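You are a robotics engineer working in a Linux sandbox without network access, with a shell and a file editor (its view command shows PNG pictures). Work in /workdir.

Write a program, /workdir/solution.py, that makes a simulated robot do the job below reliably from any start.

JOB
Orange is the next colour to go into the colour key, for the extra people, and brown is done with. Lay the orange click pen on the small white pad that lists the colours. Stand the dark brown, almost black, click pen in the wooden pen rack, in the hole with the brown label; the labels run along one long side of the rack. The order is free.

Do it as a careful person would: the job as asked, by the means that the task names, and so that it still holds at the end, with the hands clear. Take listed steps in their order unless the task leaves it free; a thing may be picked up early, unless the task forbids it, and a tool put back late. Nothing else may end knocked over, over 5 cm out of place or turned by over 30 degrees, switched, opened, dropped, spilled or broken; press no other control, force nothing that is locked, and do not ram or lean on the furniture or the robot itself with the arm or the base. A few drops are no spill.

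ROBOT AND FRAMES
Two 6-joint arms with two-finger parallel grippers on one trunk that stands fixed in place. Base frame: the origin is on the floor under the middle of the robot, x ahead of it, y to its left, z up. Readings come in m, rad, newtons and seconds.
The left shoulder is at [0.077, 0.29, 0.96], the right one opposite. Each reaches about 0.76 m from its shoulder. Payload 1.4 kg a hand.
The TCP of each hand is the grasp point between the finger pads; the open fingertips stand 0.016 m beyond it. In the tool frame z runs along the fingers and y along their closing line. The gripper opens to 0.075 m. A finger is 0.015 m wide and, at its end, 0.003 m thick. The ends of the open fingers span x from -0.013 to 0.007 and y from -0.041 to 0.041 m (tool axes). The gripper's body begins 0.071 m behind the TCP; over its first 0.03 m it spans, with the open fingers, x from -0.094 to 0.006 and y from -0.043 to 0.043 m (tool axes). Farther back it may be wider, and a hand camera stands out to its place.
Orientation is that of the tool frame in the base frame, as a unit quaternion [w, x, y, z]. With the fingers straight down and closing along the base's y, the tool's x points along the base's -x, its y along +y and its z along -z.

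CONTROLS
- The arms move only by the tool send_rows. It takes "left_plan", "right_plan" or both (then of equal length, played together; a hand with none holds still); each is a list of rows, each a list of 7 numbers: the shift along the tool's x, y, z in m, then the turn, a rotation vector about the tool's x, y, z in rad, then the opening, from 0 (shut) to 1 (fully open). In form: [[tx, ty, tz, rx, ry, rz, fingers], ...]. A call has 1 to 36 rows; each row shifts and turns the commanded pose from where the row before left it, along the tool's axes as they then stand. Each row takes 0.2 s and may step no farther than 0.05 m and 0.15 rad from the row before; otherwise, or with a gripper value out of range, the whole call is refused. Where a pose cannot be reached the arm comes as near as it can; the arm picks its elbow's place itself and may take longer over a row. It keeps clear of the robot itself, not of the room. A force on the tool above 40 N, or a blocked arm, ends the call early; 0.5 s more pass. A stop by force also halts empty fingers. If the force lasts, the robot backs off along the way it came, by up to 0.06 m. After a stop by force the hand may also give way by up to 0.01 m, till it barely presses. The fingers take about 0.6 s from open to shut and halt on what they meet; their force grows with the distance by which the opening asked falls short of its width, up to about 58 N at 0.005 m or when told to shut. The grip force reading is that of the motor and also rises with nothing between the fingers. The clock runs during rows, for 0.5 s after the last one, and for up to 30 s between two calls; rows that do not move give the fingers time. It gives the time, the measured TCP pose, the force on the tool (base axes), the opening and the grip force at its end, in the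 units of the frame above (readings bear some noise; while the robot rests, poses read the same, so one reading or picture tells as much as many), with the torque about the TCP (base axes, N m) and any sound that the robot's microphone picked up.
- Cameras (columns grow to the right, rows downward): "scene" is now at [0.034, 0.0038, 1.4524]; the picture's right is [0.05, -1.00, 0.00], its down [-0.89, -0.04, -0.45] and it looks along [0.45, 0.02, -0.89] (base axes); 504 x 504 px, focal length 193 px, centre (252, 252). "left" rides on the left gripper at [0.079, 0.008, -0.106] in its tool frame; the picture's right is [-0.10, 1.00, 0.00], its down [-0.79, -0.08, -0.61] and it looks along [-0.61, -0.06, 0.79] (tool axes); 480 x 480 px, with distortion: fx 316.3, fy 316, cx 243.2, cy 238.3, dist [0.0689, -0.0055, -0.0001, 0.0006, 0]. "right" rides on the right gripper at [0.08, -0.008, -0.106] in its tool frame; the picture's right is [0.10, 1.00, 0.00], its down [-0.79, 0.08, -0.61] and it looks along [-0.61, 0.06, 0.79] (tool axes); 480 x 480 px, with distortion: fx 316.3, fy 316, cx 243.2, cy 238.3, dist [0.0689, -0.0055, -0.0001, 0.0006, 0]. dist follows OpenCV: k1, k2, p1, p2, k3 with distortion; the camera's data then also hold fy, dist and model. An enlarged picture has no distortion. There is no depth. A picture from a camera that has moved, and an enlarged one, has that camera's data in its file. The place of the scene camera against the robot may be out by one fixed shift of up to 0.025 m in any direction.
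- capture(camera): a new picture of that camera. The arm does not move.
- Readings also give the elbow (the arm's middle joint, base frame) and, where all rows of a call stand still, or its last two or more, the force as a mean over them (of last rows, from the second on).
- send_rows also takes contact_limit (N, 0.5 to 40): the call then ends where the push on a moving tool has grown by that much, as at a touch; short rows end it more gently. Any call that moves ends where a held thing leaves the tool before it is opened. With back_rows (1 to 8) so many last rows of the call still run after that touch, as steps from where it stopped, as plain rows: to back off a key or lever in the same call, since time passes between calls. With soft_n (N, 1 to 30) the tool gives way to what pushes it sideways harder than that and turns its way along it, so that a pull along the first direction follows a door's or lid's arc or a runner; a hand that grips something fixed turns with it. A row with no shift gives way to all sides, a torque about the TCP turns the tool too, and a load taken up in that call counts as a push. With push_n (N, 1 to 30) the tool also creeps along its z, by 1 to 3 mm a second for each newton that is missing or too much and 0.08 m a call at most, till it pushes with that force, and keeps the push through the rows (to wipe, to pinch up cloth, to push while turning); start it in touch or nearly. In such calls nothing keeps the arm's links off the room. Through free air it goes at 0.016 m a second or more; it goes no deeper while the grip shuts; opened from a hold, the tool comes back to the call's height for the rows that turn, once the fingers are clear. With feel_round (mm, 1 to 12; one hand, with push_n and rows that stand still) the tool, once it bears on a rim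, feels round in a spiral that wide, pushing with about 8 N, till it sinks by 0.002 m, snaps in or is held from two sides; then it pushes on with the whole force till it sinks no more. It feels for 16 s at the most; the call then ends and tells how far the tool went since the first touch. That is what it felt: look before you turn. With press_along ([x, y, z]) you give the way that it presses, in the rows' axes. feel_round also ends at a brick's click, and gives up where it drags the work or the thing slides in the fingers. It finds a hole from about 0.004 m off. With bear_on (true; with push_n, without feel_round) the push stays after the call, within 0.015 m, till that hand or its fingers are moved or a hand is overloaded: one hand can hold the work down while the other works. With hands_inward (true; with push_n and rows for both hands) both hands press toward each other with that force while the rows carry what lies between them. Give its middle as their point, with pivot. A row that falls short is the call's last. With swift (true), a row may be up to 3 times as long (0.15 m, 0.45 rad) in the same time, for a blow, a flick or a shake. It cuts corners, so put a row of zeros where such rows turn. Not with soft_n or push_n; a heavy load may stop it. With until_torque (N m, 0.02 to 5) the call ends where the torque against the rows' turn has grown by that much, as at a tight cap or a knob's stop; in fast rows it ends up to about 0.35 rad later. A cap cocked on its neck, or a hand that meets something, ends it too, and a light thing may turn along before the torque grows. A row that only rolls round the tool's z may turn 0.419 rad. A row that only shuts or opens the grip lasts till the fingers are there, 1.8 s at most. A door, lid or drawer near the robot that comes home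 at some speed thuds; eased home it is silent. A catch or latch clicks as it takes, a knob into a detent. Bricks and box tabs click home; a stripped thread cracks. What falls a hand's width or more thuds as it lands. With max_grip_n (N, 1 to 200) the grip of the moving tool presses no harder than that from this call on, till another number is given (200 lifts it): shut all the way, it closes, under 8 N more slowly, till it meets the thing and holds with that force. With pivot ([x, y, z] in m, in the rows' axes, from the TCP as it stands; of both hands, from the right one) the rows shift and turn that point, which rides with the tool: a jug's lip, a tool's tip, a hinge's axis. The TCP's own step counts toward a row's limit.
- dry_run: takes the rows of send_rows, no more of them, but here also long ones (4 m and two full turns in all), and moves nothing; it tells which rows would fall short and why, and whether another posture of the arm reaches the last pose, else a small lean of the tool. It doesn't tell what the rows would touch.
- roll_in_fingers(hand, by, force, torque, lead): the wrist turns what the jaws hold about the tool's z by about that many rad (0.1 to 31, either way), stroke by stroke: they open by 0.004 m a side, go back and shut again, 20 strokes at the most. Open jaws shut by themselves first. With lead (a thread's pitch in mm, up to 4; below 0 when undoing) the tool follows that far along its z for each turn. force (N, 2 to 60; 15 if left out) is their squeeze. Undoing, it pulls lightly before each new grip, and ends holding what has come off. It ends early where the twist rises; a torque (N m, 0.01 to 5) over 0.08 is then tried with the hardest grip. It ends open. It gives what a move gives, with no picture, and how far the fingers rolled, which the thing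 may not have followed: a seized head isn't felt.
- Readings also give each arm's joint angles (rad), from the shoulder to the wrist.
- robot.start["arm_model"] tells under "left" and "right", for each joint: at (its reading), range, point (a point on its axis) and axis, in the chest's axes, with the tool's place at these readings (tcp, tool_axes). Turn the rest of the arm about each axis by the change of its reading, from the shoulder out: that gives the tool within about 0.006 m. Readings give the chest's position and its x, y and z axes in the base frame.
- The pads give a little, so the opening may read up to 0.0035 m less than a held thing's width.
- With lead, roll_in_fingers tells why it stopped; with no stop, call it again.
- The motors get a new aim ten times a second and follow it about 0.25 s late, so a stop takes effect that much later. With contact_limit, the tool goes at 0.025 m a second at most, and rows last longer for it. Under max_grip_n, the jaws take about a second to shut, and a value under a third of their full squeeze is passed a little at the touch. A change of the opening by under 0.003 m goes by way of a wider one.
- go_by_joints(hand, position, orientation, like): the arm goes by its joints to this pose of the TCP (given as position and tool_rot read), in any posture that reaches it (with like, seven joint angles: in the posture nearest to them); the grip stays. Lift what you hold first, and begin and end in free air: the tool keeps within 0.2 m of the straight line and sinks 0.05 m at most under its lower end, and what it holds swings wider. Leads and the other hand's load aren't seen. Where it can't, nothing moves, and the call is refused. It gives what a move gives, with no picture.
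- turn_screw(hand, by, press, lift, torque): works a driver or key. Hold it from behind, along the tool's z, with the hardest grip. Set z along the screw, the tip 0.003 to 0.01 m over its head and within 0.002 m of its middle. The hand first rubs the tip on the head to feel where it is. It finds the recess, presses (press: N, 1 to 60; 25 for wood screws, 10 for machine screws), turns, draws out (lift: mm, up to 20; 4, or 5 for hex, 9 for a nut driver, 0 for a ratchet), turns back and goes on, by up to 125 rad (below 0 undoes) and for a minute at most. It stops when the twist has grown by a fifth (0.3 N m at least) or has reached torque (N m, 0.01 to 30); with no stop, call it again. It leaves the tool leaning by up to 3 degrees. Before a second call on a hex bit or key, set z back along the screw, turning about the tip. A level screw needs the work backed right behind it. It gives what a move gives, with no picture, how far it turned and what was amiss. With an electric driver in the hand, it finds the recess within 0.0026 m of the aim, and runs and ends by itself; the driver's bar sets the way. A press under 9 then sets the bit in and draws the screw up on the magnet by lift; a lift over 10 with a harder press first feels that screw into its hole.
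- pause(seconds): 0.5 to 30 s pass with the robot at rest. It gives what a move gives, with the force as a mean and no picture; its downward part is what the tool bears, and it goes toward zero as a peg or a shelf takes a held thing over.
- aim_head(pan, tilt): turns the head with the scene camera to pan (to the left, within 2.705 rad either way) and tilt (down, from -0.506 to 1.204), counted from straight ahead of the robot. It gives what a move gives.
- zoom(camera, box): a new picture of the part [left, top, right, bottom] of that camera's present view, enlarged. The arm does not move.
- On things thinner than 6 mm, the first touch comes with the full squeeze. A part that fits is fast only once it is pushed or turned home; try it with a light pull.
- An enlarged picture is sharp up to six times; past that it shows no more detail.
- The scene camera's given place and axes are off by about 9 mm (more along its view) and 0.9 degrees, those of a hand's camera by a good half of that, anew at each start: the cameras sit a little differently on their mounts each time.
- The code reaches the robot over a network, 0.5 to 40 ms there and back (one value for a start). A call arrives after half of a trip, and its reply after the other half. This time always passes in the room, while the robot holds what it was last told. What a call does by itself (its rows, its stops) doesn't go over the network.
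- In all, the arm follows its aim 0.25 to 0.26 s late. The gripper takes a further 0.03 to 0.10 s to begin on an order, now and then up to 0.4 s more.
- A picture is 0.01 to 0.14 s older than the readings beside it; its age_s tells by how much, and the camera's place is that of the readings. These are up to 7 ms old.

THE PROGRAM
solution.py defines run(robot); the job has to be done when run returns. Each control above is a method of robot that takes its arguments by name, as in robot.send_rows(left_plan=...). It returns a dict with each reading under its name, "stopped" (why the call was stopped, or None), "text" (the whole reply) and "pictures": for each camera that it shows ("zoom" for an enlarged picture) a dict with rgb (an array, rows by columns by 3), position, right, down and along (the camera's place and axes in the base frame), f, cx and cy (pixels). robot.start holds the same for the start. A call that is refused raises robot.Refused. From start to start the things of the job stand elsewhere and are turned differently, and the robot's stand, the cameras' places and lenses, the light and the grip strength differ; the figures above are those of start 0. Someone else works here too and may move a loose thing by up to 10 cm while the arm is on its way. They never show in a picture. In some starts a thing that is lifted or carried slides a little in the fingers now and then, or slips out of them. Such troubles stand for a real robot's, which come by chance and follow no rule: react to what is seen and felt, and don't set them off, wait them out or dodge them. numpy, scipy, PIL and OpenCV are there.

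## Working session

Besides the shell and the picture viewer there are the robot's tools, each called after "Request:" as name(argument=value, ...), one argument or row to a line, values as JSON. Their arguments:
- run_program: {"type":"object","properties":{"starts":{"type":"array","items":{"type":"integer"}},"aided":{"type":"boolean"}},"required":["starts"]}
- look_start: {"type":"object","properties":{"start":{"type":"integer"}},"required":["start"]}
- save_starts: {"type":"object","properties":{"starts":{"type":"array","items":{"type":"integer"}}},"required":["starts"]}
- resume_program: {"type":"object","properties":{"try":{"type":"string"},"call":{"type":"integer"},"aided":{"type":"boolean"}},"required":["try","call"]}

Start 0 reads:
time_s: 0.0
left_position: [0.309, 0.129, 0.9615]
left_tool_rot: [0.003, 0.0, 1.0, 0.002]
left_wrist_force: [0.3, 0.3, -0.2]
left_ft_torque: [0.02, -0.05, 0.01]
left_width: 0.0752
left_grip_force: 0.1
left_joint angles: [0.532, 0.257, 0.0, 1.607, 1.276, 1.578, 0.532]
left_elbow: [0.136, 0.2582, 1.213]
right_position: [0.3516, -0.1785, 0.9618]
right_tool_rot: [0.001, 0.0, 1.0, 0.004]
right_wrist_force: [0.9, -0.5, 1.4]
right_ft_torque: [0.0, 0.0, 0.04]
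right_width: 0.0749
right_grip_force: 0.0
right_joint angles: [0.344, 0.323, 0.0, 1.52, 1.293, 1.564, 0.344]
right_elbow: [0.1602, -0.2629, 1.2131]
chest position: [-0.0, -0.0001, 0.9599]
chest axes: [[1.0, 0.0, 0.0], [0.0, 1.0, 0.0], [0.0, 0.0, 1.0]]
head pan, tilt: [0.047, 1.101]
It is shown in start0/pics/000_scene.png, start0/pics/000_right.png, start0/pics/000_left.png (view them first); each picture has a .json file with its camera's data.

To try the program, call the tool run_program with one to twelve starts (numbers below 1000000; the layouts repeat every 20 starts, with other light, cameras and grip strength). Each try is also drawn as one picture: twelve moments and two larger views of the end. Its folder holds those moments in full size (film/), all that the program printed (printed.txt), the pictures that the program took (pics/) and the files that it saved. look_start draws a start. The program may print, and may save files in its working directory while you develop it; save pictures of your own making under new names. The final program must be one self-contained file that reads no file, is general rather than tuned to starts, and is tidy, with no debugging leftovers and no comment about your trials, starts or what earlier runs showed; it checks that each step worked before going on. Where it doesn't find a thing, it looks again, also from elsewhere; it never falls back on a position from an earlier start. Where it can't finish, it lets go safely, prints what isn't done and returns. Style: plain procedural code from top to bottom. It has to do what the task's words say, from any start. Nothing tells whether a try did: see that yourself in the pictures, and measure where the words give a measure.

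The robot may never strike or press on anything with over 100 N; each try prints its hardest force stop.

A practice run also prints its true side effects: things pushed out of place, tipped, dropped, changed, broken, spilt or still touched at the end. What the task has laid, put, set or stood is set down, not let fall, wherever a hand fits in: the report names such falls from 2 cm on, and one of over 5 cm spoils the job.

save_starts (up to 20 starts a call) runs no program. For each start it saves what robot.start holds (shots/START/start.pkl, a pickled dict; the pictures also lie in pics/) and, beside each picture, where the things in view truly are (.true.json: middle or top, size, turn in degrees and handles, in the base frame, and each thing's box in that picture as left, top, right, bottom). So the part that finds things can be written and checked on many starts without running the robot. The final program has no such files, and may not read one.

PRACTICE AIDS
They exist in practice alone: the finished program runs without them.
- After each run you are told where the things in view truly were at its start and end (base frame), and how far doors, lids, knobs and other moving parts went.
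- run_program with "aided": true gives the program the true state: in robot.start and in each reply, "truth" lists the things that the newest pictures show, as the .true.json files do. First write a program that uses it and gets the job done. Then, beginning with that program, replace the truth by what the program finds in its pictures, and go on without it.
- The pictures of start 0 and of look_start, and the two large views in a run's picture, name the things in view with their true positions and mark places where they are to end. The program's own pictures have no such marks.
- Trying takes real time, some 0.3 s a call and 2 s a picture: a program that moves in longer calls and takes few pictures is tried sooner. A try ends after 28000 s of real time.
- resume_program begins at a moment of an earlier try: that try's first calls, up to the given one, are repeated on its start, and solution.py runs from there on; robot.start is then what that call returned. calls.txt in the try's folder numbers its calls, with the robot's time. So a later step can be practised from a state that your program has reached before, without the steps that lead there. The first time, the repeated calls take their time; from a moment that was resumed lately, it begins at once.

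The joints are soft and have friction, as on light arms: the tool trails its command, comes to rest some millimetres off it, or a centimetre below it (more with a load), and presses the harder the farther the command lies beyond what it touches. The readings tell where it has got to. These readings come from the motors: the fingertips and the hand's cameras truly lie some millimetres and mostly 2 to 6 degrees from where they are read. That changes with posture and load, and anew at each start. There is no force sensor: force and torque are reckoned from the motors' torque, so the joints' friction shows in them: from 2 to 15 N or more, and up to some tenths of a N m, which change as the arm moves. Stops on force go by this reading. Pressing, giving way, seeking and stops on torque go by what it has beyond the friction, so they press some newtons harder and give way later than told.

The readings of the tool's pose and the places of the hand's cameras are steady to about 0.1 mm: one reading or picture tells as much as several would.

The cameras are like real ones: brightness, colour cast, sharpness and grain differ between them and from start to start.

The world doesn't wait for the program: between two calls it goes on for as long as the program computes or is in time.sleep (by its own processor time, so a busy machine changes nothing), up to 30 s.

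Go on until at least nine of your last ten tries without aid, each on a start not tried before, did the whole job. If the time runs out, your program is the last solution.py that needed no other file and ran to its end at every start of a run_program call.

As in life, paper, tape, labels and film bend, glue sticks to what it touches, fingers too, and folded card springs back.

```bash
cd /workdir; ls -laR . | head -50; cat start0/pics/*.json; nproc; python3 -V; pip list 2>/dev/null
```

```text
.:
total 16
drwxr-xr-x  4 agent agent 4096 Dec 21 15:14 .
drwxr-xr-x 22 root  root  4096 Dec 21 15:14 ..
drwxr-xr-x  2 agent agent 4096 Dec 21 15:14 pics
drwxr-xr-x  3 agent agent 4096 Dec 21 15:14 start0

./pics:
total 8
drwxr-xr-x 2 agent agent 4096 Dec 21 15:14 .
drwxr-xr-x 4 agent agent 4096 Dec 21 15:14 ..

./start0:
total 12
drwxr-xr-x 3 agent agent 4096 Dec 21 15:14 .
drwxr-xr-x 4 agent agent 4096 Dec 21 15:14 ..
drwxr-xr-x 2 agent agent 4096 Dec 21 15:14 pics

./start0/pics:
total 976
drwxr-xr-x 2 agent agent   4096 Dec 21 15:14 .
drwxr-xr-x 3 agent agent   4096 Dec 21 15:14 ..
-rw-r--r-- 1 agent agent    277 Jan  1  1970 000_left.json
-rw-r--r-- 1 agent agent 318396 Jan  1  1970 000_left.png
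-rw-r--r-- 1 agent agent    277 Jan  1  1970 000_right.json
-rw-r--r-- 1 agent agent 301180 Jan  1  1970 000_right.png
-rw-r--r-- 1 agent agent    197 Jan  1  1970 000_scene.json
-rw-r--r-- 1 agent agent 354993 Jan  1  1970 000_scene.png
{"position": [0.2286, 0.1366, 1.0672], "right": [0.0979, 0.9952, 0.0052], "down": [0.7839, -0.0802, 0.6157], "along": [0.6131, -0.0562, -0.788], "f": 316.3, "cx": 243.2, "cy": 238.3, "fy": 316.0, "dist": [0.0689, -0.0055, -0.0001, 0.0006, 0], "model": "radial", "age_s": 0.023}{"position": [0.2717, -0.1887, 1.0678], "right": [-0.0974, 0.9952, 0.0085], "down": [0.7859, 0.0717, 0.6142], "along": [0.6106, 0.0664, -0.7891], "f": 316.3, "cx": 243.2, "cy": 238.3, "fy": 316.0, "dist": [0.0689, -0.0055, -0.0001, 0.0006, 0], "model": "radial", "age_s": 0.03}{"position": [0.034, 0.0038, 1.4524], "right": [0.0474, -0.9989, 0.0], "down": [-0.8905, -0.0423, -0.4531], "along": [0.4526, 0.0215, -0.8915], "f": 193.2, "cx": 252.0, "cy": 252.0, "age_s": 0.046}2
Python 3.13.15
```

View /workdir/start0/pics/000_scene.png

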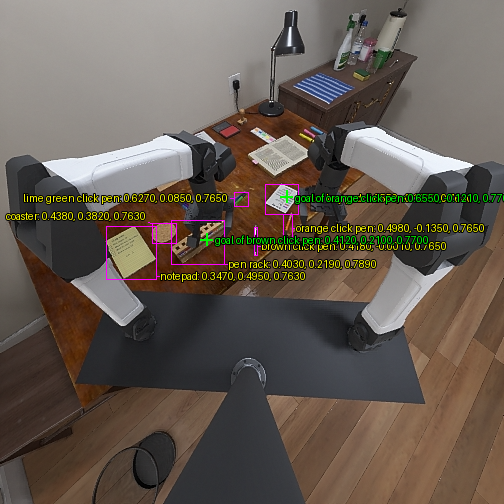

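View /workdir/start0/pics/000_right.png

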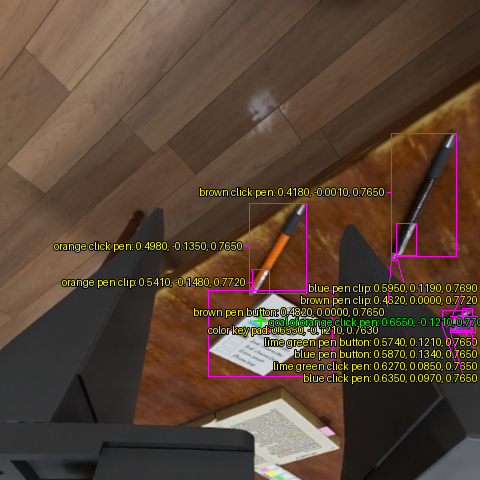

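View /workdir/start0/pics/000_left.png

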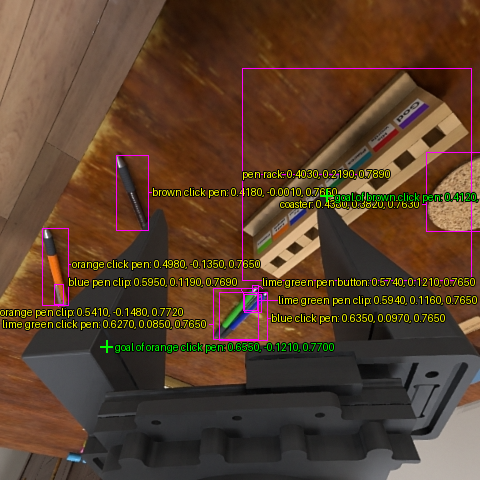

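Request:
save_starts(
  starts=[0,1,2,3,4,5,6,7,8,9,10,11,12,13,14,15,16,17,18,19],
)

```text
shots/0: start.pkl, pics/000_scene.true.json, pics/000_right.true.json, pics/000_left.true.json
shots/1: start.pkl, pics/000_scene.true.json, pics/000_right.true.json, pics/000_left.true.json
shots/2: start.pkl, pics/000_scene.true.json, pics/000_right.true.json, pics/000_left.true.json
shots/3: start.pkl, pics/000_scene.true.json, pics/000_right.true.json, pics/000_left.true.json
shots/4: start.pkl, pics/000_scene.true.json, pics/000_right.true.json, pics/000_left.true.json
shots/5: start.pkl, pics/000_scene.true.json, pics/000_right.true.json, pics/000_left.true.json
shots/6: start.pkl, pics/000_scene.true.json, pics/000_right.true.json, pics/000_left.true.json
shots/7: start.pkl, pics/000_scene.true.json, pics/000_right.true.json, pics/000_left.true.json
shots/8: start.pkl, pics/000_scene.true.json, pics/000_right.true.json, pics/000_left.true.json
shots/9: start.pkl, pics/000_scene.true.json, pics/000_right.true.json, pics/000_left.true.json
shots/10: start.pkl, pics/000_scene.true.json, pics/000_right.true.json, pics/000_left.true.json
shots/11: start.pkl, pics/000_scene.true.json, pics/000_right.true.json, pics/000_left.true.json
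shots/12: start.pkl, pics/000_scene.true.json, pics/000_right.true.json, pics/000_left.true.json
shots/13: start.pkl, pics/000_scene.true.json, pics/000_right.true.json, pics/000_left.true.json
shots/14: start.pkl, pics/000_scene.true.json, pics/000_right.true.json, pics/000_left.true.json
shots/15: start.pkl, pics/000_scene.true.json, pics/000_right.true.json, pics/000_left.true.json
shots/16: start.pkl, pics/000_scene.true.json, pics/000_right.true.json, pics/000_left.true.json
shots/17: start.pkl, pics/000_scene.true.json, pics/000_right.true.json, pics/000_left.true.json
shots/18: start.pkl, pics/000_scene.true.json, pics/000_right.true.json, pics/000_left.true.json
shots/19: start.pkl, pics/000_scene.true.json, pics/000_right.true.json, pics/000_left.true.json
```

```bash
cd /workdir; ls -R shots | head -40; cat shots/0/pics/*.true.json; python3 -c "
import pickle
d=pickle.load(open('shots/0/start.pkl','rb'))
for k,v in d.items():
    if k=='pictures':
        for c,p in v.items(): print(c,{a:(b if a!='rgb' else b.shape) for a,b in p.items()})
    else: print(k,repr(v))
"; python3 -c "
import cv2,scipy,numpy,PIL;print(cv2.__version__,scipy.__version__,numpy.__version__,PIL.__version__)"; python3 -c "import matplotlib"; free -g
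```

```text
shots:
0
1
10
11
12
13
14
15
16
17
18
19
2
3
4
5
6
7
8
9

shots/0:
pics
start.pkl

shots/0/pics:
000_left.json
000_left.png
000_left.true.json
000_right.json
000_right.png
000_right.true.json
000_scene.json
000_scene.png
000_scene.true.json

shots/1:
pics
start.pkl
{"time_s": 0.0, "things": [{"name": "orange click pen", "centre": [0.498, -0.135, 0.765], "size": [0.134, 0.01, 0.01], "yaw": 164.0, "tilt": 0, "foot_top_z": [0.76, 0.77], "box": [42, 228, 68, 305]}, {"name": "color key pad", "centre": [0.655, -0.121, 0.763], "size": [0.105, 0.149, 0.007], "yaw": 59.0, "tilt": 0, "foot_top_z": [0.76, 0.767]}, {"name": "brown click pen", "centre": [0.418, -0.001, 0.765], "size": [0.134, 0.01, 0.01], "yaw": -179.0, "tilt": 0, "foot_top_z": [0.76, 0.77], "box": [116, 155, 148, 230]}, {"name": "brown rack hole", "top": [0.412, 0.21, 0.77], "size": [0.014, 0.014], "yaw": -45.0}, {"name": "pen rack", "centre": [0.403, 0.219, 0.789], "size": [0.22, 0.072, 0.058], "yaw": -45.0, "tilt": 0, "foot_top_z": [0.76, 0.818], "box": [242, 68, 471, 280]}, {"name": "orange pen clip", "centre": [0.541, -0.148, 0.772], "moves": "turns", "axis": [0.28, 0.96, 0.0], "pivot": [0.559, -0.153, 0.772], "now": -0.0, "shut_open": [0.0, 9.0], "box": [54, 284, 63, 304]}, {"name": "brown pen clip", "centre": [0.462, 0.0, 0.772], "moves": "turns", "axis": [-0.01, 1.0, 0.0], "pivot": [0.481, 0.0, 0.772], "now": -0.0, "shut_open": [0.0, 9.0]}, {"name": "brown pen button", "centre": [0.482, 0.0, 0.765], "moves": "slides", "axis": [-1.0, -0.01, 0.0], "now": -0.0, "shut_open": [0.0, 0.008]}, {"name": "lime green pen button", "centre": [0.574, 0.121, 0.765], "moves": "slides", "axis": [0.83, -0.55, 0.0], "now": -0.0, "shut_open": [0.0, 0.008], "box": [252, 285, 258, 292]}, {"name": "blue pen button", "centre":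 [0.587, 0.134, 0.765], "moves": "slides", "axis": [0.8, -0.61, 0.0], "now": 0.0035, "shut_open": [0.0, 0.008]}, {"name": "blue pen clip", "centre": [0.595, 0.119, 0.769], "moves": "turns", "axis": [-0.3, -0.4, -0.87], "pivot": [0.581, 0.131, 0.768], "now": -0.0, "shut_open": [0.0, 9.0], "box": [244, 294, 261, 312]}, {"name": "lime green pen clip", "centre": [0.594, 0.116, 0.765], "moves": "turns", "axis": [0.0, 0.0, 1.0], "pivot": [0.578, 0.126, 0.765], "now": -0.0, "shut_open": [0.0, 9.0], "box": [243, 294, 257, 310]}, {"name": "coaster", "centre": [0.438, 0.382, 0.763], "size": [0.1, 0.1, 0.006], "yaw": -45.0, "tilt": 0, "foot_top_z": [0.76, 0.766], "box": [426, 152, 489, 231]}, {"name": "lime green click pen", "centre": [0.627, 0.085, 0.765], "size": [0.134, 0.01, 0.01], "yaw": -34.0, "tilt": 90, "foot_top_z": [0.76, 0.77], "box": [213, 288, 258, 339]}, {"name": "blue click pen", "centre": [0.635, 0.097, 0.765], "size": [0.134, 0.01, 0.01], "yaw": -37.0, "tilt": 60, "foot_top_z": [0.758, 0.772], "box": [219, 292, 267, 340]}, {"name": "notepad", "centre": [0.347, 0.495, 0.763], "size": [0.127, 0.201, 0.006], "yaw": -48.0, "tilt": 0, "foot_top_z": [0.76, 0.766]}]}{"time_s": 0.0, "things": [{"name": "orange click pen", "centre": [0.498, -0.135, 0.765], "size": [0.134, 0.01, 0.01], "yaw": 164.0, "tilt": 0, "foot_top_z": [0.76, 0.77], "box": [249, 203, 306, 293]}, {"name": "color key pad", "centre": [0.655, -0.121, 0.763], "size": [0.105, 0.149, 0.007], "yaw": 59.0, "tilt": 0, "foot_top_z": [0.76, 0.767], "box": [208, 290, 332, 376]}, {"name": "brown click pen", "centre": [0.418, -0.001, 0.765], "size": [0.134, 0.01, 0.01], "yaw": -179.0, "tilt": 0, "foot_top_z": [0.76, 0.77], "box": [391, 133, 456, 256]}, {"name": "brown rack hole", "top": [0.412, 0.21, 0.77], "size": [0.014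, 0.014], "yaw": -45.0}, {"name": "pen rack", "centre": [0.403, 0.219, 0.789], "size": [0.22, 0.072, 0.058], "yaw": -45.0, "tilt": 0, "foot_top_z": [0.76, 0.818]}, {"name": "orange pen clip", "centre": [0.541, -0.148, 0.772], "moves": "turns", "axis": [0.28, 0.96, 0.0], "pivot": [0.559, -0.153, 0.772], "now": -0.0, "shut_open": [0.0, 9.0], "box": [252, 269, 269, 293]}, {"name": "brown pen clip", "centre": [0.462, 0.0, 0.772], "moves": "turns", "axis": [-0.01, 1.0, 0.0], "pivot": [0.481, 0.0, 0.772], "now": -0.0, "shut_open": [0.0, 9.0], "box": [396, 223, 416, 255]}, {"name": "brown pen button", "centre": [0.482, 0.0, 0.765], "moves": "slides", "axis": [-1.0, -0.01, 0.0], "now": -0.0, "shut_open": [0.0, 0.008], "box": [391, 253, 397, 260]}, {"name": "lime green pen button", "centre": [0.574, 0.121, 0.765], "moves": "slides", "axis": [0.83, -0.55, 0.0], "now": -0.0, "shut_open": [0.0, 0.008], "box": [462, 308, 472, 316]}, {"name": "blue pen button", "centre": [0.587, 0.134, 0.765], "moves": "slides", "axis": [0.8, -0.61, 0.0], "now": 0.0035, "shut_open": [0.0, 0.008], "box": [470, 316, 477, 321]}, {"name": "blue pen clip", "centre": [0.595, 0.119, 0.769], "moves": "turns", "axis": [-0.3, -0.4, -0.87], "pivot": [0.581, 0.131, 0.768], "now": -0.0, "shut_open": [0.0, 9.0], "box": [451, 318, 472, 330]}, {"name": "lime green pen clip", "centre": [0.594, 0.116, 0.765], "moves": "turns", "axis": [0.0, 0.0, 1.0], "pivot": [0.578, 0.126, 0.765], "now": -0.0, "shut_open": [0.0, 9.0]}, {"name": "coaster", "centre": [0.438, 0.382, 0.763], "size": [0.1, 0.1, 0.006], "yaw": -45.0, "tilt": 0, "foot_top_z": [0.76, 0.766]}, {"name": "lime green click pen", "centre": [0.627, 0.085, 0.765], "size": [0.134, 0.01, 0.01], "yaw": -34.0, "tilt": 90, "foot_top_z": [0.76, 0.77], "box": [442, 310, 467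, 326]}, {"name": "blue click pen", "centre": [0.635, 0.097, 0.765], "size": [0.134, 0.01, 0.01], "yaw": -37.0, "tilt": 60, "foot_top_z": [0.758, 0.772], "box": [450, 316, 475, 332]}, {"name": "notepad", "centre": [0.347, 0.495, 0.763], "size": [0.127, 0.201, 0.006], "yaw": -48.0, "tilt": 0, "foot_top_z": [0.76, 0.766]}]}{"time_s": 0.0, "things": [{"name": "orange click pen", "centre": [0.498, -0.135, 0.765], "size": [0.134, 0.01, 0.01], "yaw": 164.0, "tilt": 0, "foot_top_z": [0.76, 0.77], "box": [283, 214, 292, 239]}, {"name": "color key pad", "centre": [0.655, -0.121, 0.763], "size": [0.105, 0.149, 0.007], "yaw": 59.0, "tilt": 0, "foot_top_z": [0.76, 0.767], "box": [265, 184, 298, 214]}, {"name": "brown click pen", "centre": [0.418, -0.001, 0.765], "size": [0.134, 0.01, 0.01], "yaw": -179.0, "tilt": 0, "foot_top_z": [0.76, 0.77], "box": [254, 227, 257, 255]}, {"name": "brown rack hole", "top": [0.412, 0.21, 0.77], "size": [0.014, 0.014], "yaw": -45.0}, {"name": "pen rack", "centre": [0.403, 0.219, 0.789], "size": [0.22, 0.072, 0.058], "yaw": -45.0, "tilt": 0, "foot_top_z": [0.76, 0.818], "box": [171, 220, 224, 264]}, {"name": "orange pen clip", "centre": [0.541, -0.148, 0.772], "moves": "turns", "axis": [0.28, 0.96, 0.0], "pivot": [0.559, -0.153, 0.772], "now": -0.0, "shut_open": [0.0, 9.0]}, {"name": "brown pen clip", "centre": [0.462, 0.0, 0.772], "moves": "turns", "axis": [-0.01, 1.0, 0.0], "pivot": [0.481, 0.0, 0.772], "now": -0.0, "shut_open": [0.0, 9.0]}, {"name": "brown pen button", "centre": [0.482, 0.0, 0.765], "moves": "slides", "axis": [-1.0, -0.01, 0.0], "now": -0.0, "shut_open": [0.0, 0.008]}, {"name": "lime green pen button", "centre": [0.574, 0.121, 0.765], "moves": "slides", "axis": [0.83, -0.55, 0.0], "now": -0.0, "shut_open": [0.0, 0.008]}, {"name": "blue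 pen button", "centre": [0.587, 0.134, 0.765], "moves": "slides", "axis": [0.8, -0.61, 0.0], "now": 0.0035, "shut_open": [0.0, 0.008]}, {"name": "blue pen clip", "centre": [0.595, 0.119, 0.769], "moves": "turns", "axis": [-0.3, -0.4, -0.87], "pivot": [0.581, 0.131, 0.768], "now": -0.0, "shut_open": [0.0, 9.0]}, {"name": "lime green pen clip", "centre": [0.594, 0.116, 0.765], "moves": "turns", "axis": [0.0, 0.0, 1.0], "pivot": [0.578, 0.126, 0.765], "now": -0.0, "shut_open": [0.0, 9.0]}, {"name": "coaster", "centre": [0.438, 0.382, 0.763], "size": [0.1, 0.1, 0.006], "yaw": -45.0, "tilt": 0, "foot_top_z": [0.76, 0.766], "box": [152, 223, 176, 243]}, {"name": "lime green click pen", "centre": [0.627, 0.085, 0.765], "size": [0.134, 0.01, 0.01], "yaw": -34.0, "tilt": 90, "foot_top_z": [0.76, 0.77], "box": [234, 192, 248, 206]}, {"name": "blue click pen", "centre": [0.635, 0.097, 0.765], "size": [0.134, 0.01, 0.01], "yaw": -37.0, "tilt": 60, "foot_top_z": [0.758, 0.772]}, {"name": "notepad", "centre": [0.347, 0.495, 0.763], "size": [0.127, 0.201, 0.006], "yaw": -48.0, "tilt": 0, "foot_top_z": [0.76, 0.766], "box": [106, 226, 156, 279]}]}stopped None
text 'time_s: 0.0\nleft_position: [0.309, 0.129, 0.9615]\nleft_tool_rot: [0.003, 0.0, 1.0, 0.002]\nleft_wrist_force: [0.3, 0.3, -0.2]\nleft_ft_torque: [0.02, -0.05, 0.01]\nleft_width: 0.0752\nleft_grip_force: 0.1\nleft_joint angles: [0.532, 0.257, 0.0, 1.607, 1.276, 1.578, 0.532]\nleft_elbow: [0.136, 0.2582, 1.213]\nright_position: [0.3516, -0.1785, 0.9618]\nright_tool_rot: [0.001, 0.0, 1.0, 0.004]\nright_wrist_force: [0.9, -0.5, 1.4]\nright_ft_torque: [0.0, 0.0, 0.04]\nright_width: 0.0749\nright_grip_force: 0.0\nright_joint angles: [0.344, 0.323, 0.0, 1.52, 1.293, 1.564, 0.344]\nright_elbow: [0.1602, -0.2629, 1.2131]\nchest position: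 [-0.0, -0.0001, 0.9599]\nchest axes: [[1.0, 0.0, 0.0], [0.0, 1.0, 0.0], [0.0, 0.0, 1.0]]\nhead pan, tilt: [0.047, 1.101]'
time_s 0.0
left_position [0.309, 0.129, 0.9615]
left_tool_rot [0.003, 0.0, 1.0, 0.002]
left_wrist_force [0.3, 0.3, -0.2]
left_ft_torque [0.02, -0.05, 0.01]
left_width 0.0752
left_grip_force 0.1
left_joint angles [0.532, 0.257, 0.0, 1.607, 1.276, 1.578, 0.532]
left_elbow [0.136, 0.2582, 1.213]
right_position [0.3516, -0.1785, 0.9618]
right_tool_rot [0.001, 0.0, 1.0, 0.004]
right_wrist_force [0.9, -0.5, 1.4]
right_ft_torque [0.0, 0.0, 0.04]
right_width 0.0749
right_grip_force 0.0
right_joint angles [0.344, 0.323, 0.0, 1.52, 1.293, 1.564, 0.344]
right_elbow [0.1602, -0.2629, 1.2131]
chest position [-0.0, -0.0001, 0.9599]
chest axes [[1.0, 0.0, 0.0], [0.0, 1.0, 0.0], [0.0, 0.0, 1.0]]
head pan, tilt [0.047, 1.101]
scene {'position': array([0.034 , 0.0038, 1.4524]), 'right': array([ 0.0474, -0.9989,  0.    ]), 'down': array([-0.8905, -0.0423, -0.4531]), 'along': array([ 0.4526,  0.0215, -0.8915]), 'f': 193.2, 'cx': 252.0, 'cy': 252.0, 'age_s': 0.046, 'rgb': (504, 504, 3)}
right {'position': array([ 0.2717, -0.1887,  1.0678]), 'right': array([-0.0974,  0.9952,  0.0085]), 'down': array([0.7859, 0.0717, 0.6142]), 'along': array([ 0.6106,  0.0664, -0.7891]), 'f': 316.3, 'cx': 243.2, 'cy': 238.3, 'fy': 316.0, 'dist': array([ 0.0689, -0.0055, -0.0001,  0.0006,  0.    ]), 'model': 'radial', 'age_s': 0.03, 'rgb': (480, 480, 3)}
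left {'position': array([0.2286, 0.1366, 1.0672]), 'right': array([0.0979, 0.9952, 0.0052]), 'down': array([ 0.7839, -0.0802,  0.6157]), 'along': array([ 0.6131, -0.0562, -0.788 ]), 'f': 316.3, 'cx': 243.2, 'cy': 238.3, 'fy': 316.0, 'dist': array([ 0.0689, -0.0055, -0.0001,  0.0006,  0.    ]), 'model': 'radial', 'age_s': 0.023, 'rgb': (480, 480, 3)}
arm_model {'left': {'at': [0.5318, 0.25691, 0.0, 1.60745, 1.27531, 1.5776, 0.5318], 'range': [[-2.58309, 3.01942], [-1.53589, 2.05949], [0.0, 0.0], [0.03491, 3.05433], [-1.53589, 1.53589], [0.03491, 3.10669], [-2.05949, 2.05949]], 'point': [[0.06, 0.3, -0.0409], [0.0772, 0.2898, 0.0], [0.0772, 0.2898, 0.0], [0.135, 0.2558, 0.2553], [0.3521, 0.1281, 0.2419], [0.3863, 0.108, 0.168], [0.3524, 0.1282, 0.1326]], 'axis': [[0.0, 0.0, -1.0], [0.5071, 0.8619, 0.0], [0.0, 0.0, 0.0], [0.5071, 0.8619, 0.0], [0.5071, 0.8619, 0.0], [0.8619, -0.5071, 0.002], [-0.0052, -0.0048, 1.0]], 'slides': [False, False, False, False, False, False, False], 'tcp': [0.3091, 0.1288, 0.0014], 'tool_axes': [[-1.0, 0.0, -0.0052], [0.0, 1.0, 0.0048], [0.0052, 0.0048, -1.0]]}, 'right': {'at': [0.34366, 0.32341, 0.0, 1.52053, 1.29277, 1.56312, 0.34366], 'range': [[-2.58309, 3.01942], [-1.53589, 2.05949], [0.0, 0.0], [0.03491, 3.05433], [-1.53589, 1.53589], [0.03491, 3.10669], [-2.05949, 2.05949]], 'point': [[0.06, -0.3, -0.0409], [0.0788, -0.2932, 0.0], [0.0788, -0.2932, 0.0], [0.1578, -0.265, 0.2503], [0.3952, -0.18, 0.242], [0.4327, -0.1666, 0.1682], [0.3956, -0.1796, 0.1327]], 'axis': [[0.0, 0.0, 1.0], [-0.3369, 0.9415, 0.0], [0.0, 0.0, 0.0], [-0.3369, 0.9415, 0.0], [-0.3369, 0.9415, 0.0], [-0.9415, -0.3369, -0.0048], [0.002, 0.0088, -1.0]], 'slides': [False, False, False, False, False, False, False], 'tcp': [0.3519, -0.1785, 0.0016], 'tool_axes': [[-1.0, 0.0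, -0.002], [0.0, 1.0, 0.0088], [0.002, 0.0088, -1.0]]}}
4.12.0 1.16.1 2.3.5 12.3.0
               total        used        free      shared  buff/cache   available
Mem:               3           0           3           0           0           3
Swap:              0           0           0Traceback (most recent call last):
  File "<string>", line 1, in <module>
    import matplotlib
ModuleNotFoundError: No module named 'matplotlib'
```

```bash
cd /workdir; mkdir -p dev; cat > dev/sheet.py <<'E'
import pickle,json,numpy as np,cv2
for cam in ['scene','left','right']:
  for part in range(2 if cam!='scene' else 4):
    ims=[]
    rng=range(part*10,part*10+10) if cam!='scene' else range(part*5,part*5+5)
    for s in rng:
        d=pickle.load(open(f'shots/{s}/start.pkl','rb'))
        im=d['pictures'][cam]['rgb'][...,::-1].copy()
        if cam=='scene': im=cv2.resize(im[100:330,80:424],None,fx=2,fy=2,interpolation=cv2.INTER_CUBIC)
        cv2.putText(im,str(s),(5,25),0,0.9,(0,255,255),2)
        ims.append(im)
    n=4 if cam!='scene' else 3
    while len(ims)%n: ims.append(0*ims[0])
    cv2.imwrite(f'dev/sheet_{cam}{part}.png',np.vstack([np.hstack(ims[i:i+n]) for i in range(0,len(ims),n)]))
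for s in range(20):
    d=pickle.load(open(f'shots/{s}/start.pkl','rb'))
    th={}
    for cam in ['scene','left','right']:
        for t in json.load(open(f'shots/{s}/pics/000_{cam}.true.json'))['things']: th[t['name']]=t
    print('---',s,d['left_position'],d['right_position'],d['chest position'],d['head pan, tilt'],d['pictures']['scene']['f'],d['pictures']['left']['f'])
    for n,t in th.items():
        if 'moves' in t: continue
        print('   ',n,t.get('centre',t.get('top')),t['size'],t['yaw'],t.get('tilt'),t.get('foot_top_z'))
E
python3 dev/sheet.py
```

```text
--- 0 [0.309, 0.129, 0.9615] [0.3516, -0.1785, 0.9618] [-0.0, -0.0001, 0.9599] [0.047, 1.101] 193.2 316.3
    orange click pen [0.498, -0.135, 0.765] [0.134, 0.01, 0.01] 164.0 0 [0.76, 0.77]
    color key pad [0.655, -0.121, 0.763] [0.105, 0.149, 0.007] 59.0 0 [0.76, 0.767]
    brown click pen [0.418, -0.001, 0.765] [0.134, 0.01, 0.01] -179.0 0 [0.76, 0.77]
    brown rack hole [0.412, 0.21, 0.77] [0.014, 0.014] -45.0 None None
    pen rack [0.403, 0.219, 0.789] [0.22, 0.072, 0.058] -45.0 0 [0.76, 0.818]
    coaster [0.438, 0.382, 0.763] [0.1, 0.1, 0.006] -45.0 0 [0.76, 0.766]
    lime green click pen [0.627, 0.085, 0.765] [0.134, 0.01, 0.01] -34.0 90 [0.76, 0.77]
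    blue click pen [0.635, 0.097, 0.765] [0.134, 0.01, 0.01] -37.0 60 [0.758, 0.772]
    notepad [0.347, 0.495, 0.763] [0.127, 0.201, 0.006] -48.0 0 [0.76, 0.766]
--- 1 [0.3153, 0.1077, 0.962] [0.3397, -0.1996, 0.9611] [-0.0001, 0.0002, 0.96] [0.0, 0.859] 256.6 316.3
    orange click pen [0.49, -0.087, 0.765] [0.134, 0.01, 0.01] -58.0 0 [0.76, 0.77]
    color key pad [0.64, -0.278, 0.763] [0.105, 0.149, 0.007] 42.0 0 [0.76, 0.767]
    brown click pen [0.443, 0.029, 0.765] [0.134, 0.01, 0.01] -151.0 0 [0.76, 0.77]
    brown rack hole [0.377, 0.175, 0.77] [0.014, 0.014] -45.0 None None
    pen rack [0.368, 0.184, 0.789] [0.22, 0.072, 0.058] -45.0 0 [0.76, 0.818]
--- 2 [0.3202, 0.0884, 0.9625] [0.2967, -0.1537, 0.9982] [0.0002, 0.0, 0.96] [-0.113, 0.908] 216.1 316.3
    orange click pen [0.413, -0.107, 0.765] [0.134, 0.01, 0.01] -155.0 0 [0.76, 0.77]
    color key pad [0.605, -0.232, 0.763] [0.105, 0.149, 0.007] -6.0 0 [0.76, 0.767]
    brown click pen [0.332, -0.028, 0.765] [0.134, 0.01, 0.01] -81.0 0 [0.76, 0.77]
    brown rack hole [0.342, 0.139, 0.77] [0.014, 0.014] -45.0 None None
    pen rack [0.332, 0.148, 0.789] [0.22, 0.072, 0.058] -45.0 0 [0.76, 0.818]
--- 3 [0.3116, 0.117, 0.9619] [0.3547, -0.1731, 0.9613] [0.0, 0.0, 0.9599] [-0.202, 0.939] 235.3 316.3
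    orange click pen [0.441, -0.024, 0.765] [0.134, 0.01, 0.01] 87.0 0 [0.76, 0.77]
    color key pad [0.593, -0.262, 0.763] [0.105, 0.149, 0.007] 95.0 0 [0.76, 0.767]
    brown click pen [0.316, 0.056, 0.765] [0.134, 0.01, 0.01] 124.0 0 [0.76, 0.77]
    brown rack hole [0.377, 0.175, 0.77] [0.014, 0.014] -45.0 None None
    pen rack [0.368, 0.184, 0.789] [0.22, 0.072, 0.058] -45.0 0 [0.76, 0.818]
    coaster [0.403, 0.346, 0.763] [0.1, 0.1, 0.006] -45.0 0 [0.76, 0.766]
--- 4 [0.3176, 0.0977, 0.9621] [0.3535, -0.175, 0.9617] [0.0, 0.0001, 0.96] [-0.302, 1.164] 207.3 316.3
    orange click pen [0.413, -0.086, 0.765] [0.134, 0.01, 0.01] -77.0 0 [0.76, 0.77]
    color key pad [0.576, -0.203, 0.763] [0.105, 0.149, 0.007] -167.0 0 [0.76, 0.767]
    brown click pen [0.296, -0.037, 0.765] [0.134, 0.01, 0.01] 60.0 0 [0.76, 0.77]
    brown rack hole [0.342, 0.139, 0.77] [0.014, 0.014] -45.0 None None
    pen rack [0.332, 0.148, 0.789] [0.22, 0.072, 0.058] -45.0 0 [0.76, 0.818]
--- 5 [0.2974, 0.1509, 1.0056] [0.3111, -0.1179, 0.9616] [-0.0, 0.0, 0.96] [-0.098, 1.073] 240.4 316.3
    orange click pen [0.447, 0.04, 0.765] [0.134, 0.01, 0.01] 85.0 0 [0.76, 0.77]
    color key pad [0.541, -0.118, 0.763] [0.105, 0.149, 0.007] -133.0 0 [0.76, 0.767]
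    brown click pen [0.285, 0.085, 0.765] [0.134, 0.01, 0.01] 174.0 0 [0.76, 0.77]
    brown rack hole [0.342, 0.21, 0.77] [0.014, 0.014] -45.0 None None
    pen rack [0.332, 0.219, 0.789] [0.22, 0.072, 0.058] -45.0 0 [0.76, 0.818]
--- 6 [0.2491, 0.1077, 1.0163] [0.2867, -0.1701, 1.0181] [0.0, 0.0, 0.96] [-0.236, 0.995] 219.8 316.3
    orange click pen [0.396, -0.115, 0.765] [0.134, 0.01, 0.01] 104.0 0 [0.76, 0.77]
    color key pad [0.65, -0.22, 0.763] [0.105, 0.149, 0.007] 50.0 0 [0.76, 0.767]
    brown click pen [0.476, -0.007, 0.765] [0.134, 0.01, 0.01] 37.0 0 [0.76, 0.77]
    brown rack hole [0.377, 0.175, 0.77] [0.014, 0.014] -45.0 None None
    pen rack [0.368, 0.184, 0.789] [0.22, 0.072, 0.058] -45.0 0 [0.76, 0.818]
    coaster [0.403, 0.346, 0.763] [0.1, 0.1, 0.006] -45.0 0 [0.76, 0.766]
--- 7 [0.3432, 0.196, 0.9614] [0.3186, -0.1004, 0.9614] [-0.0001, 0.0002, 0.9599] [0.045, 1.021] 249.2 316.3
    orange click pen [0.417, 0.031, 0.765] [0.134, 0.01, 0.01] 70.0 0 [0.76, 0.77]
    color key pad [0.563, -0.081, 0.763] [0.105, 0.149, 0.007] 157.0 0 [0.76, 0.767]
    brown click pen [0.34, 0.054, 0.765] [0.134, 0.01, 0.01] -131.0 0 [0.76, 0.77]
    brown rack hole [0.377, 0.246, 0.77] [0.014, 0.014] -45.0 None None
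    pen rack [0.368, 0.255, 0.789] [0.22, 0.072, 0.058] -45.0 0 [0.76, 0.818]
--- 8 [0.3076, 0.1239, 0.9616] [0.3107, -0.1198, 0.9618] [0.0, -0.0001, 0.9601] [-0.113, 1.079] 199.1 316.3
    orange click pen [0.586, -0.054, 0.765] [0.134, 0.01, 0.01] -37.0 0 [0.76, 0.77]
    color key pad [0.579, -0.183, 0.763] [0.105, 0.149, 0.007] -143.0 0 [0.76, 0.767]
    brown click pen [0.34, 0.07, 0.765] [0.134, 0.01, 0.01] -36.0 0 [0.76, 0.77]
    brown rack hole [0.377, 0.175, 0.77] [0.014, 0.014] -45.0 None None
    pen rack [0.368, 0.184, 0.789] [0.22, 0.072, 0.058] -45.0 0 [0.76, 0.818]
    coaster [0.403, 0.346, 0.763] [0.1, 0.1, 0.006] -45.0 0 [0.76, 0.766]
--- 9 [0.3096, 0.1205, 0.9618] [0.314, -0.1101, 0.9618] [0.0, 0.0, 0.96] [0.204, 1.133] 200.9 316.3
    orange click pen [0.493, -0.019, 0.765] [0.134, 0.01, 0.01] 75.0 0 [0.76, 0.77]
    color key pad [0.647, -0.243, 0.763] [0.105, 0.149, 0.007] -127.0 0 [0.76, 0.767]
    brown click pen [0.377, 0.036, 0.765] [0.134, 0.01, 0.01] -2.0 0 [0.76, 0.77]
    brown rack hole [0.377, 0.175, 0.77] [0.014, 0.014] -45.0 None None
    pen rack [0.368, 0.184, 0.789] [0.22, 0.072, 0.058] -45.0 0 [0.76, 0.818]
    coaster [0.403, 0.346, 0.763] [0.1, 0.1, 0.006] -45.0 0 [0.76, 0.766]
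--- 10 [0.3276, 0.2182, 0.9609] [0.2671, -0.0709, 1.0135] [0.0, 0.0001, 0.96] [-0.075, 1.005] 256.2 316.3
    orange click pen [0.356, -0.014, 0.765] [0.134, 0.01, 0.01] -101.0 0 [0.76, 0.77]
    color key pad [0.482, -0.103, 0.763] [0.105, 0.149, 0.007] 120.0 0 [0.76, 0.767]
    brown click pen [0.308, 0.067, 0.765] [0.134, 0.01, 0.01] -107.0 0 [0.76, 0.77]
    brown rack hole [0.342, 0.21, 0.77] [0.014, 0.014] -45.0 None None
    pen rack [0.332, 0.219, 0.789] [0.22, 0.072, 0.058] -45.0 0 [0.76, 0.818]
    coaster [0.368, 0.382, 0.763] [0.1, 0.1, 0.006] -45.0 0 [0.76, 0.766]
--- 11 [0.3121, 0.1152, 0.9622] [0.2836, -0.1761, 0.9978] [-0.0, -0.0001, 0.9598] [0.059, 1.068] 215.4 316.3
    orange click pen [0.499, -0.102, 0.765] [0.134, 0.01, 0.01] -4.0 0 [0.76, 0.77]
    color key pad [0.653, -0.224, 0.763] [0.105, 0.149, 0.007] -82.0 0 [0.76, 0.767]
    brown click pen [0.316, 0.01, 0.765] [0.134, 0.01, 0.01] -21.0 0 [0.76, 0.77]
    brown rack hole [0.377, 0.104, 0.77] [0.014, 0.014] -45.0 None None
    pen rack [0.368, 0.113, 0.789] [0.22, 0.072, 0.058] -45.0 0 [0.76, 0.818]
    coaster [0.403, 0.276, 0.763] [0.1, 0.1, 0.006] -45.0 0 [0.76, 0.766]
--- 12 [0.2695, 0.047, 0.9618] [0.3045, -0.2513, 0.9977] [0.0001, -0.0, 0.96] [-0.141, 0.927] 209.5 316.3
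    orange click pen [0.447, -0.189, 0.765] [0.134, 0.01, 0.01] 5.0 0 [0.76, 0.77]
    color key pad [0.64, -0.355, 0.763] [0.105, 0.149, 0.007] 49.0 0 [0.76, 0.767]
    brown click pen [0.352, -0.086, 0.765] [0.134, 0.01, 0.01] -48.0 0 [0.76, 0.77]
    brown rack hole [0.377, 0.104, 0.77] [0.014, 0.014] -45.0 None None
    pen rack [0.368, 0.113, 0.789] [0.22, 0.072, 0.058] -45.0 0 [0.76, 0.818]
    coaster [0.403, 0.276, 0.763] [0.1, 0.1, 0.006] -45.0 0 [0.76, 0.766]
--- 13 [0.2726, 0.0248, 0.9621] [0.2959, -0.2604, 0.9613] [-0.0001, 0.0002, 0.9601] [0.031, 1.1] 256.1 316.3
    orange click pen [0.381, -0.134, 0.765] [0.134, 0.01, 0.01] 124.0 0 [0.76, 0.77]
    color key pad [0.644, -0.278, 0.763] [0.105, 0.149, 0.007] 108.0 0 [0.76, 0.767]
    brown click pen [0.336, -0.156, 0.765] [0.134, 0.01, 0.01] -42.0 0 [0.76, 0.77]
    brown rack hole [0.377, 0.104, 0.77] [0.014, 0.014] -45.0 None None
    pen rack [0.368, 0.113, 0.789] [0.22, 0.072, 0.058] -45.0 0 [0.76, 0.818]
    coaster [0.403, 0.276, 0.763] [0.1, 0.1, 0.006] -45.0 0 [0.76, 0.766]
--- 14 [0.314, 0.1185, 0.9614] [0.2995, -0.1485, 0.9836] [0.0, -0.0, 0.9599] [-0.115, 0.953] 197.6 316.3
    orange click pen [0.418, 0.037, 0.765] [0.134, 0.01, 0.01] 139.0 0 [0.76, 0.77]
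    color key pad [0.576, -0.137, 0.763] [0.105, 0.149, 0.007] -81.0 0 [0.76, 0.767]
    brown click pen [0.36, -0.133, 0.765] [0.134, 0.01, 0.01] -12.0 0 [0.76, 0.77]
    brown rack hole [0.306, 0.175, 0.77] [0.014, 0.014] -45.0 None None
    pen rack [0.297, 0.184, 0.789] [0.22, 0.072, 0.058] -45.0 0 [0.76, 0.818]
--- 15 [0.2555, 0.1003, 1.0211] [0.3533, -0.174, 0.9614] [0.0001, -0.0, 0.9599] [-0.131, 1.038] 242.7 316.3
    orange click pen [0.514, -0.02, 0.765] [0.134, 0.01, 0.01] 136.0 0 [0.76, 0.77]
    color key pad [0.618, -0.222, 0.763] [0.105, 0.149, 0.007] 98.0 0 [0.76, 0.767]
    brown click pen [0.377, -0.078, 0.765] [0.134, 0.01, 0.01] -9.0 0 [0.76, 0.77]
    brown rack hole [0.412, 0.139, 0.77] [0.014, 0.014] -45.0 None None
    pen rack [0.403, 0.148, 0.789] [0.22, 0.072, 0.058] -45.0 0 [0.76, 0.818]
    coaster [0.438, 0.311, 0.763] [0.1, 0.1, 0.006] -45.0 0 [0.76, 0.766]
--- 16 [0.2675, 0.0507, 0.9621] [0.346, -0.2387, 0.9614] [0.0002, 0.0001, 0.9601] [-0.047, 0.876] 233.1 316.3
    orange click pen [0.4, -0.149, 0.765] [0.134, 0.01, 0.01] 42.0 0 [0.76, 0.77]
    color key pad [0.652, -0.257, 0.763] [0.105, 0.149, 0.007] -65.0 0 [0.76, 0.767]
    brown click pen [0.369, -0.004, 0.765] [0.134, 0.01, 0.01] -34.0 0 [0.76, 0.77]
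    brown rack hole [0.342, 0.139, 0.77] [0.014, 0.014] -45.0 None None
    pen rack [0.332, 0.148, 0.789] [0.22, 0.072, 0.058] -45.0 0 [0.76, 0.818]
    coaster [0.368, 0.311, 0.763] [0.1, 0.1, 0.006] -45.0 0 [0.76, 0.766]
    red click pen [0.507, 0.219, 0.765] [0.134, 0.01, 0.01] 52.0 30 [0.758, 0.772]
    lime green click pen [0.557, 0.014, 0.765] [0.134, 0.01, 0.01] -34.0 90 [0.76, 0.77]
--- 17 [0.2679, 0.0473, 0.9626] [0.3221, -0.2275, 0.9615] [-0.0001, -0.0, 0.96] [-0.187, 1.136] 222.7 316.3
    orange click pen [0.507, -0.117, 0.765] [0.134, 0.01, 0.01] 58.0 0 [0.76, 0.77]
    color key pad [0.605, -0.228, 0.763] [0.105, 0.149, 0.007] -52.0 0 [0.76, 0.767]
    brown click pen [0.377, -0.128, 0.765] [0.134, 0.01, 0.01] -120.0 0 [0.76, 0.77]
    brown rack hole [0.342, 0.139, 0.77] [0.014, 0.014] -45.0 None None
    pen rack [0.332, 0.148, 0.789] [0.22, 0.072, 0.058] -45.0 0 [0.76, 0.818]
    coaster [0.368, 0.311, 0.763] [0.1, 0.1, 0.006] -45.0 0 [0.76, 0.766]
    red click pen [0.507, 0.219, 0.765] [0.134, 0.01, 0.01] 52.0 30 [0.758, 0.772]
--- 18 [0.3087, 0.1243, 0.9618] [0.2991, -0.1451, 0.9615] [0.0001, 0.0001, 0.9598] [-0.091, 1.037] 211.5 316.3
    orange click pen [0.413, -0.078, 0.765] [0.134, 0.01, 0.01] 0.0 0 [0.76, 0.77]
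    color key pad [0.612, -0.164, 0.763] [0.105, 0.149, 0.007] -80.0 0 [0.76, 0.767]
    brown click pen [0.497, 0.04, 0.765] [0.134, 0.01, 0.01] -9.0 0 [0.76, 0.77]
    brown rack hole [0.377, 0.175, 0.77] [0.014, 0.014] -45.0 None None
    pen rack [0.368, 0.184, 0.789] [0.22, 0.072, 0.058] -45.0 0 [0.76, 0.818]
    coaster [0.403, 0.347, 0.763] [0.1, 0.1, 0.006] -45.0 0 [0.76, 0.766]
--- 19 [0.2562, 0.0977, 1.009] [0.3074, -0.129, 0.9618] [0.0001, 0.0001, 0.9601] [0.106, 1.168] 241.3 316.3
    orange click pen [0.398, -0.038, 0.765] [0.134, 0.01, 0.01] 63.0 0 [0.76, 0.77]
    color key pad [0.516, -0.123, 0.763] [0.105, 0.149, 0.007] 57.0 0 [0.76, 0.767]
    brown click pen [0.303, -0.092, 0.765] [0.134, 0.01, 0.01] -51.0 0 [0.76, 0.77]
    brown rack hole [0.341, 0.139, 0.77] [0.014, 0.014] -45.0 None None
    pen rack [0.332, 0.149, 0.789] [0.22, 0.072, 0.058] -45.0 0 [0.76, 0.818]
    coaster [0.368, 0.311, 0.763] [0.1, 0.1, 0.006] -45.0 0 [0.76, 0.766]
```

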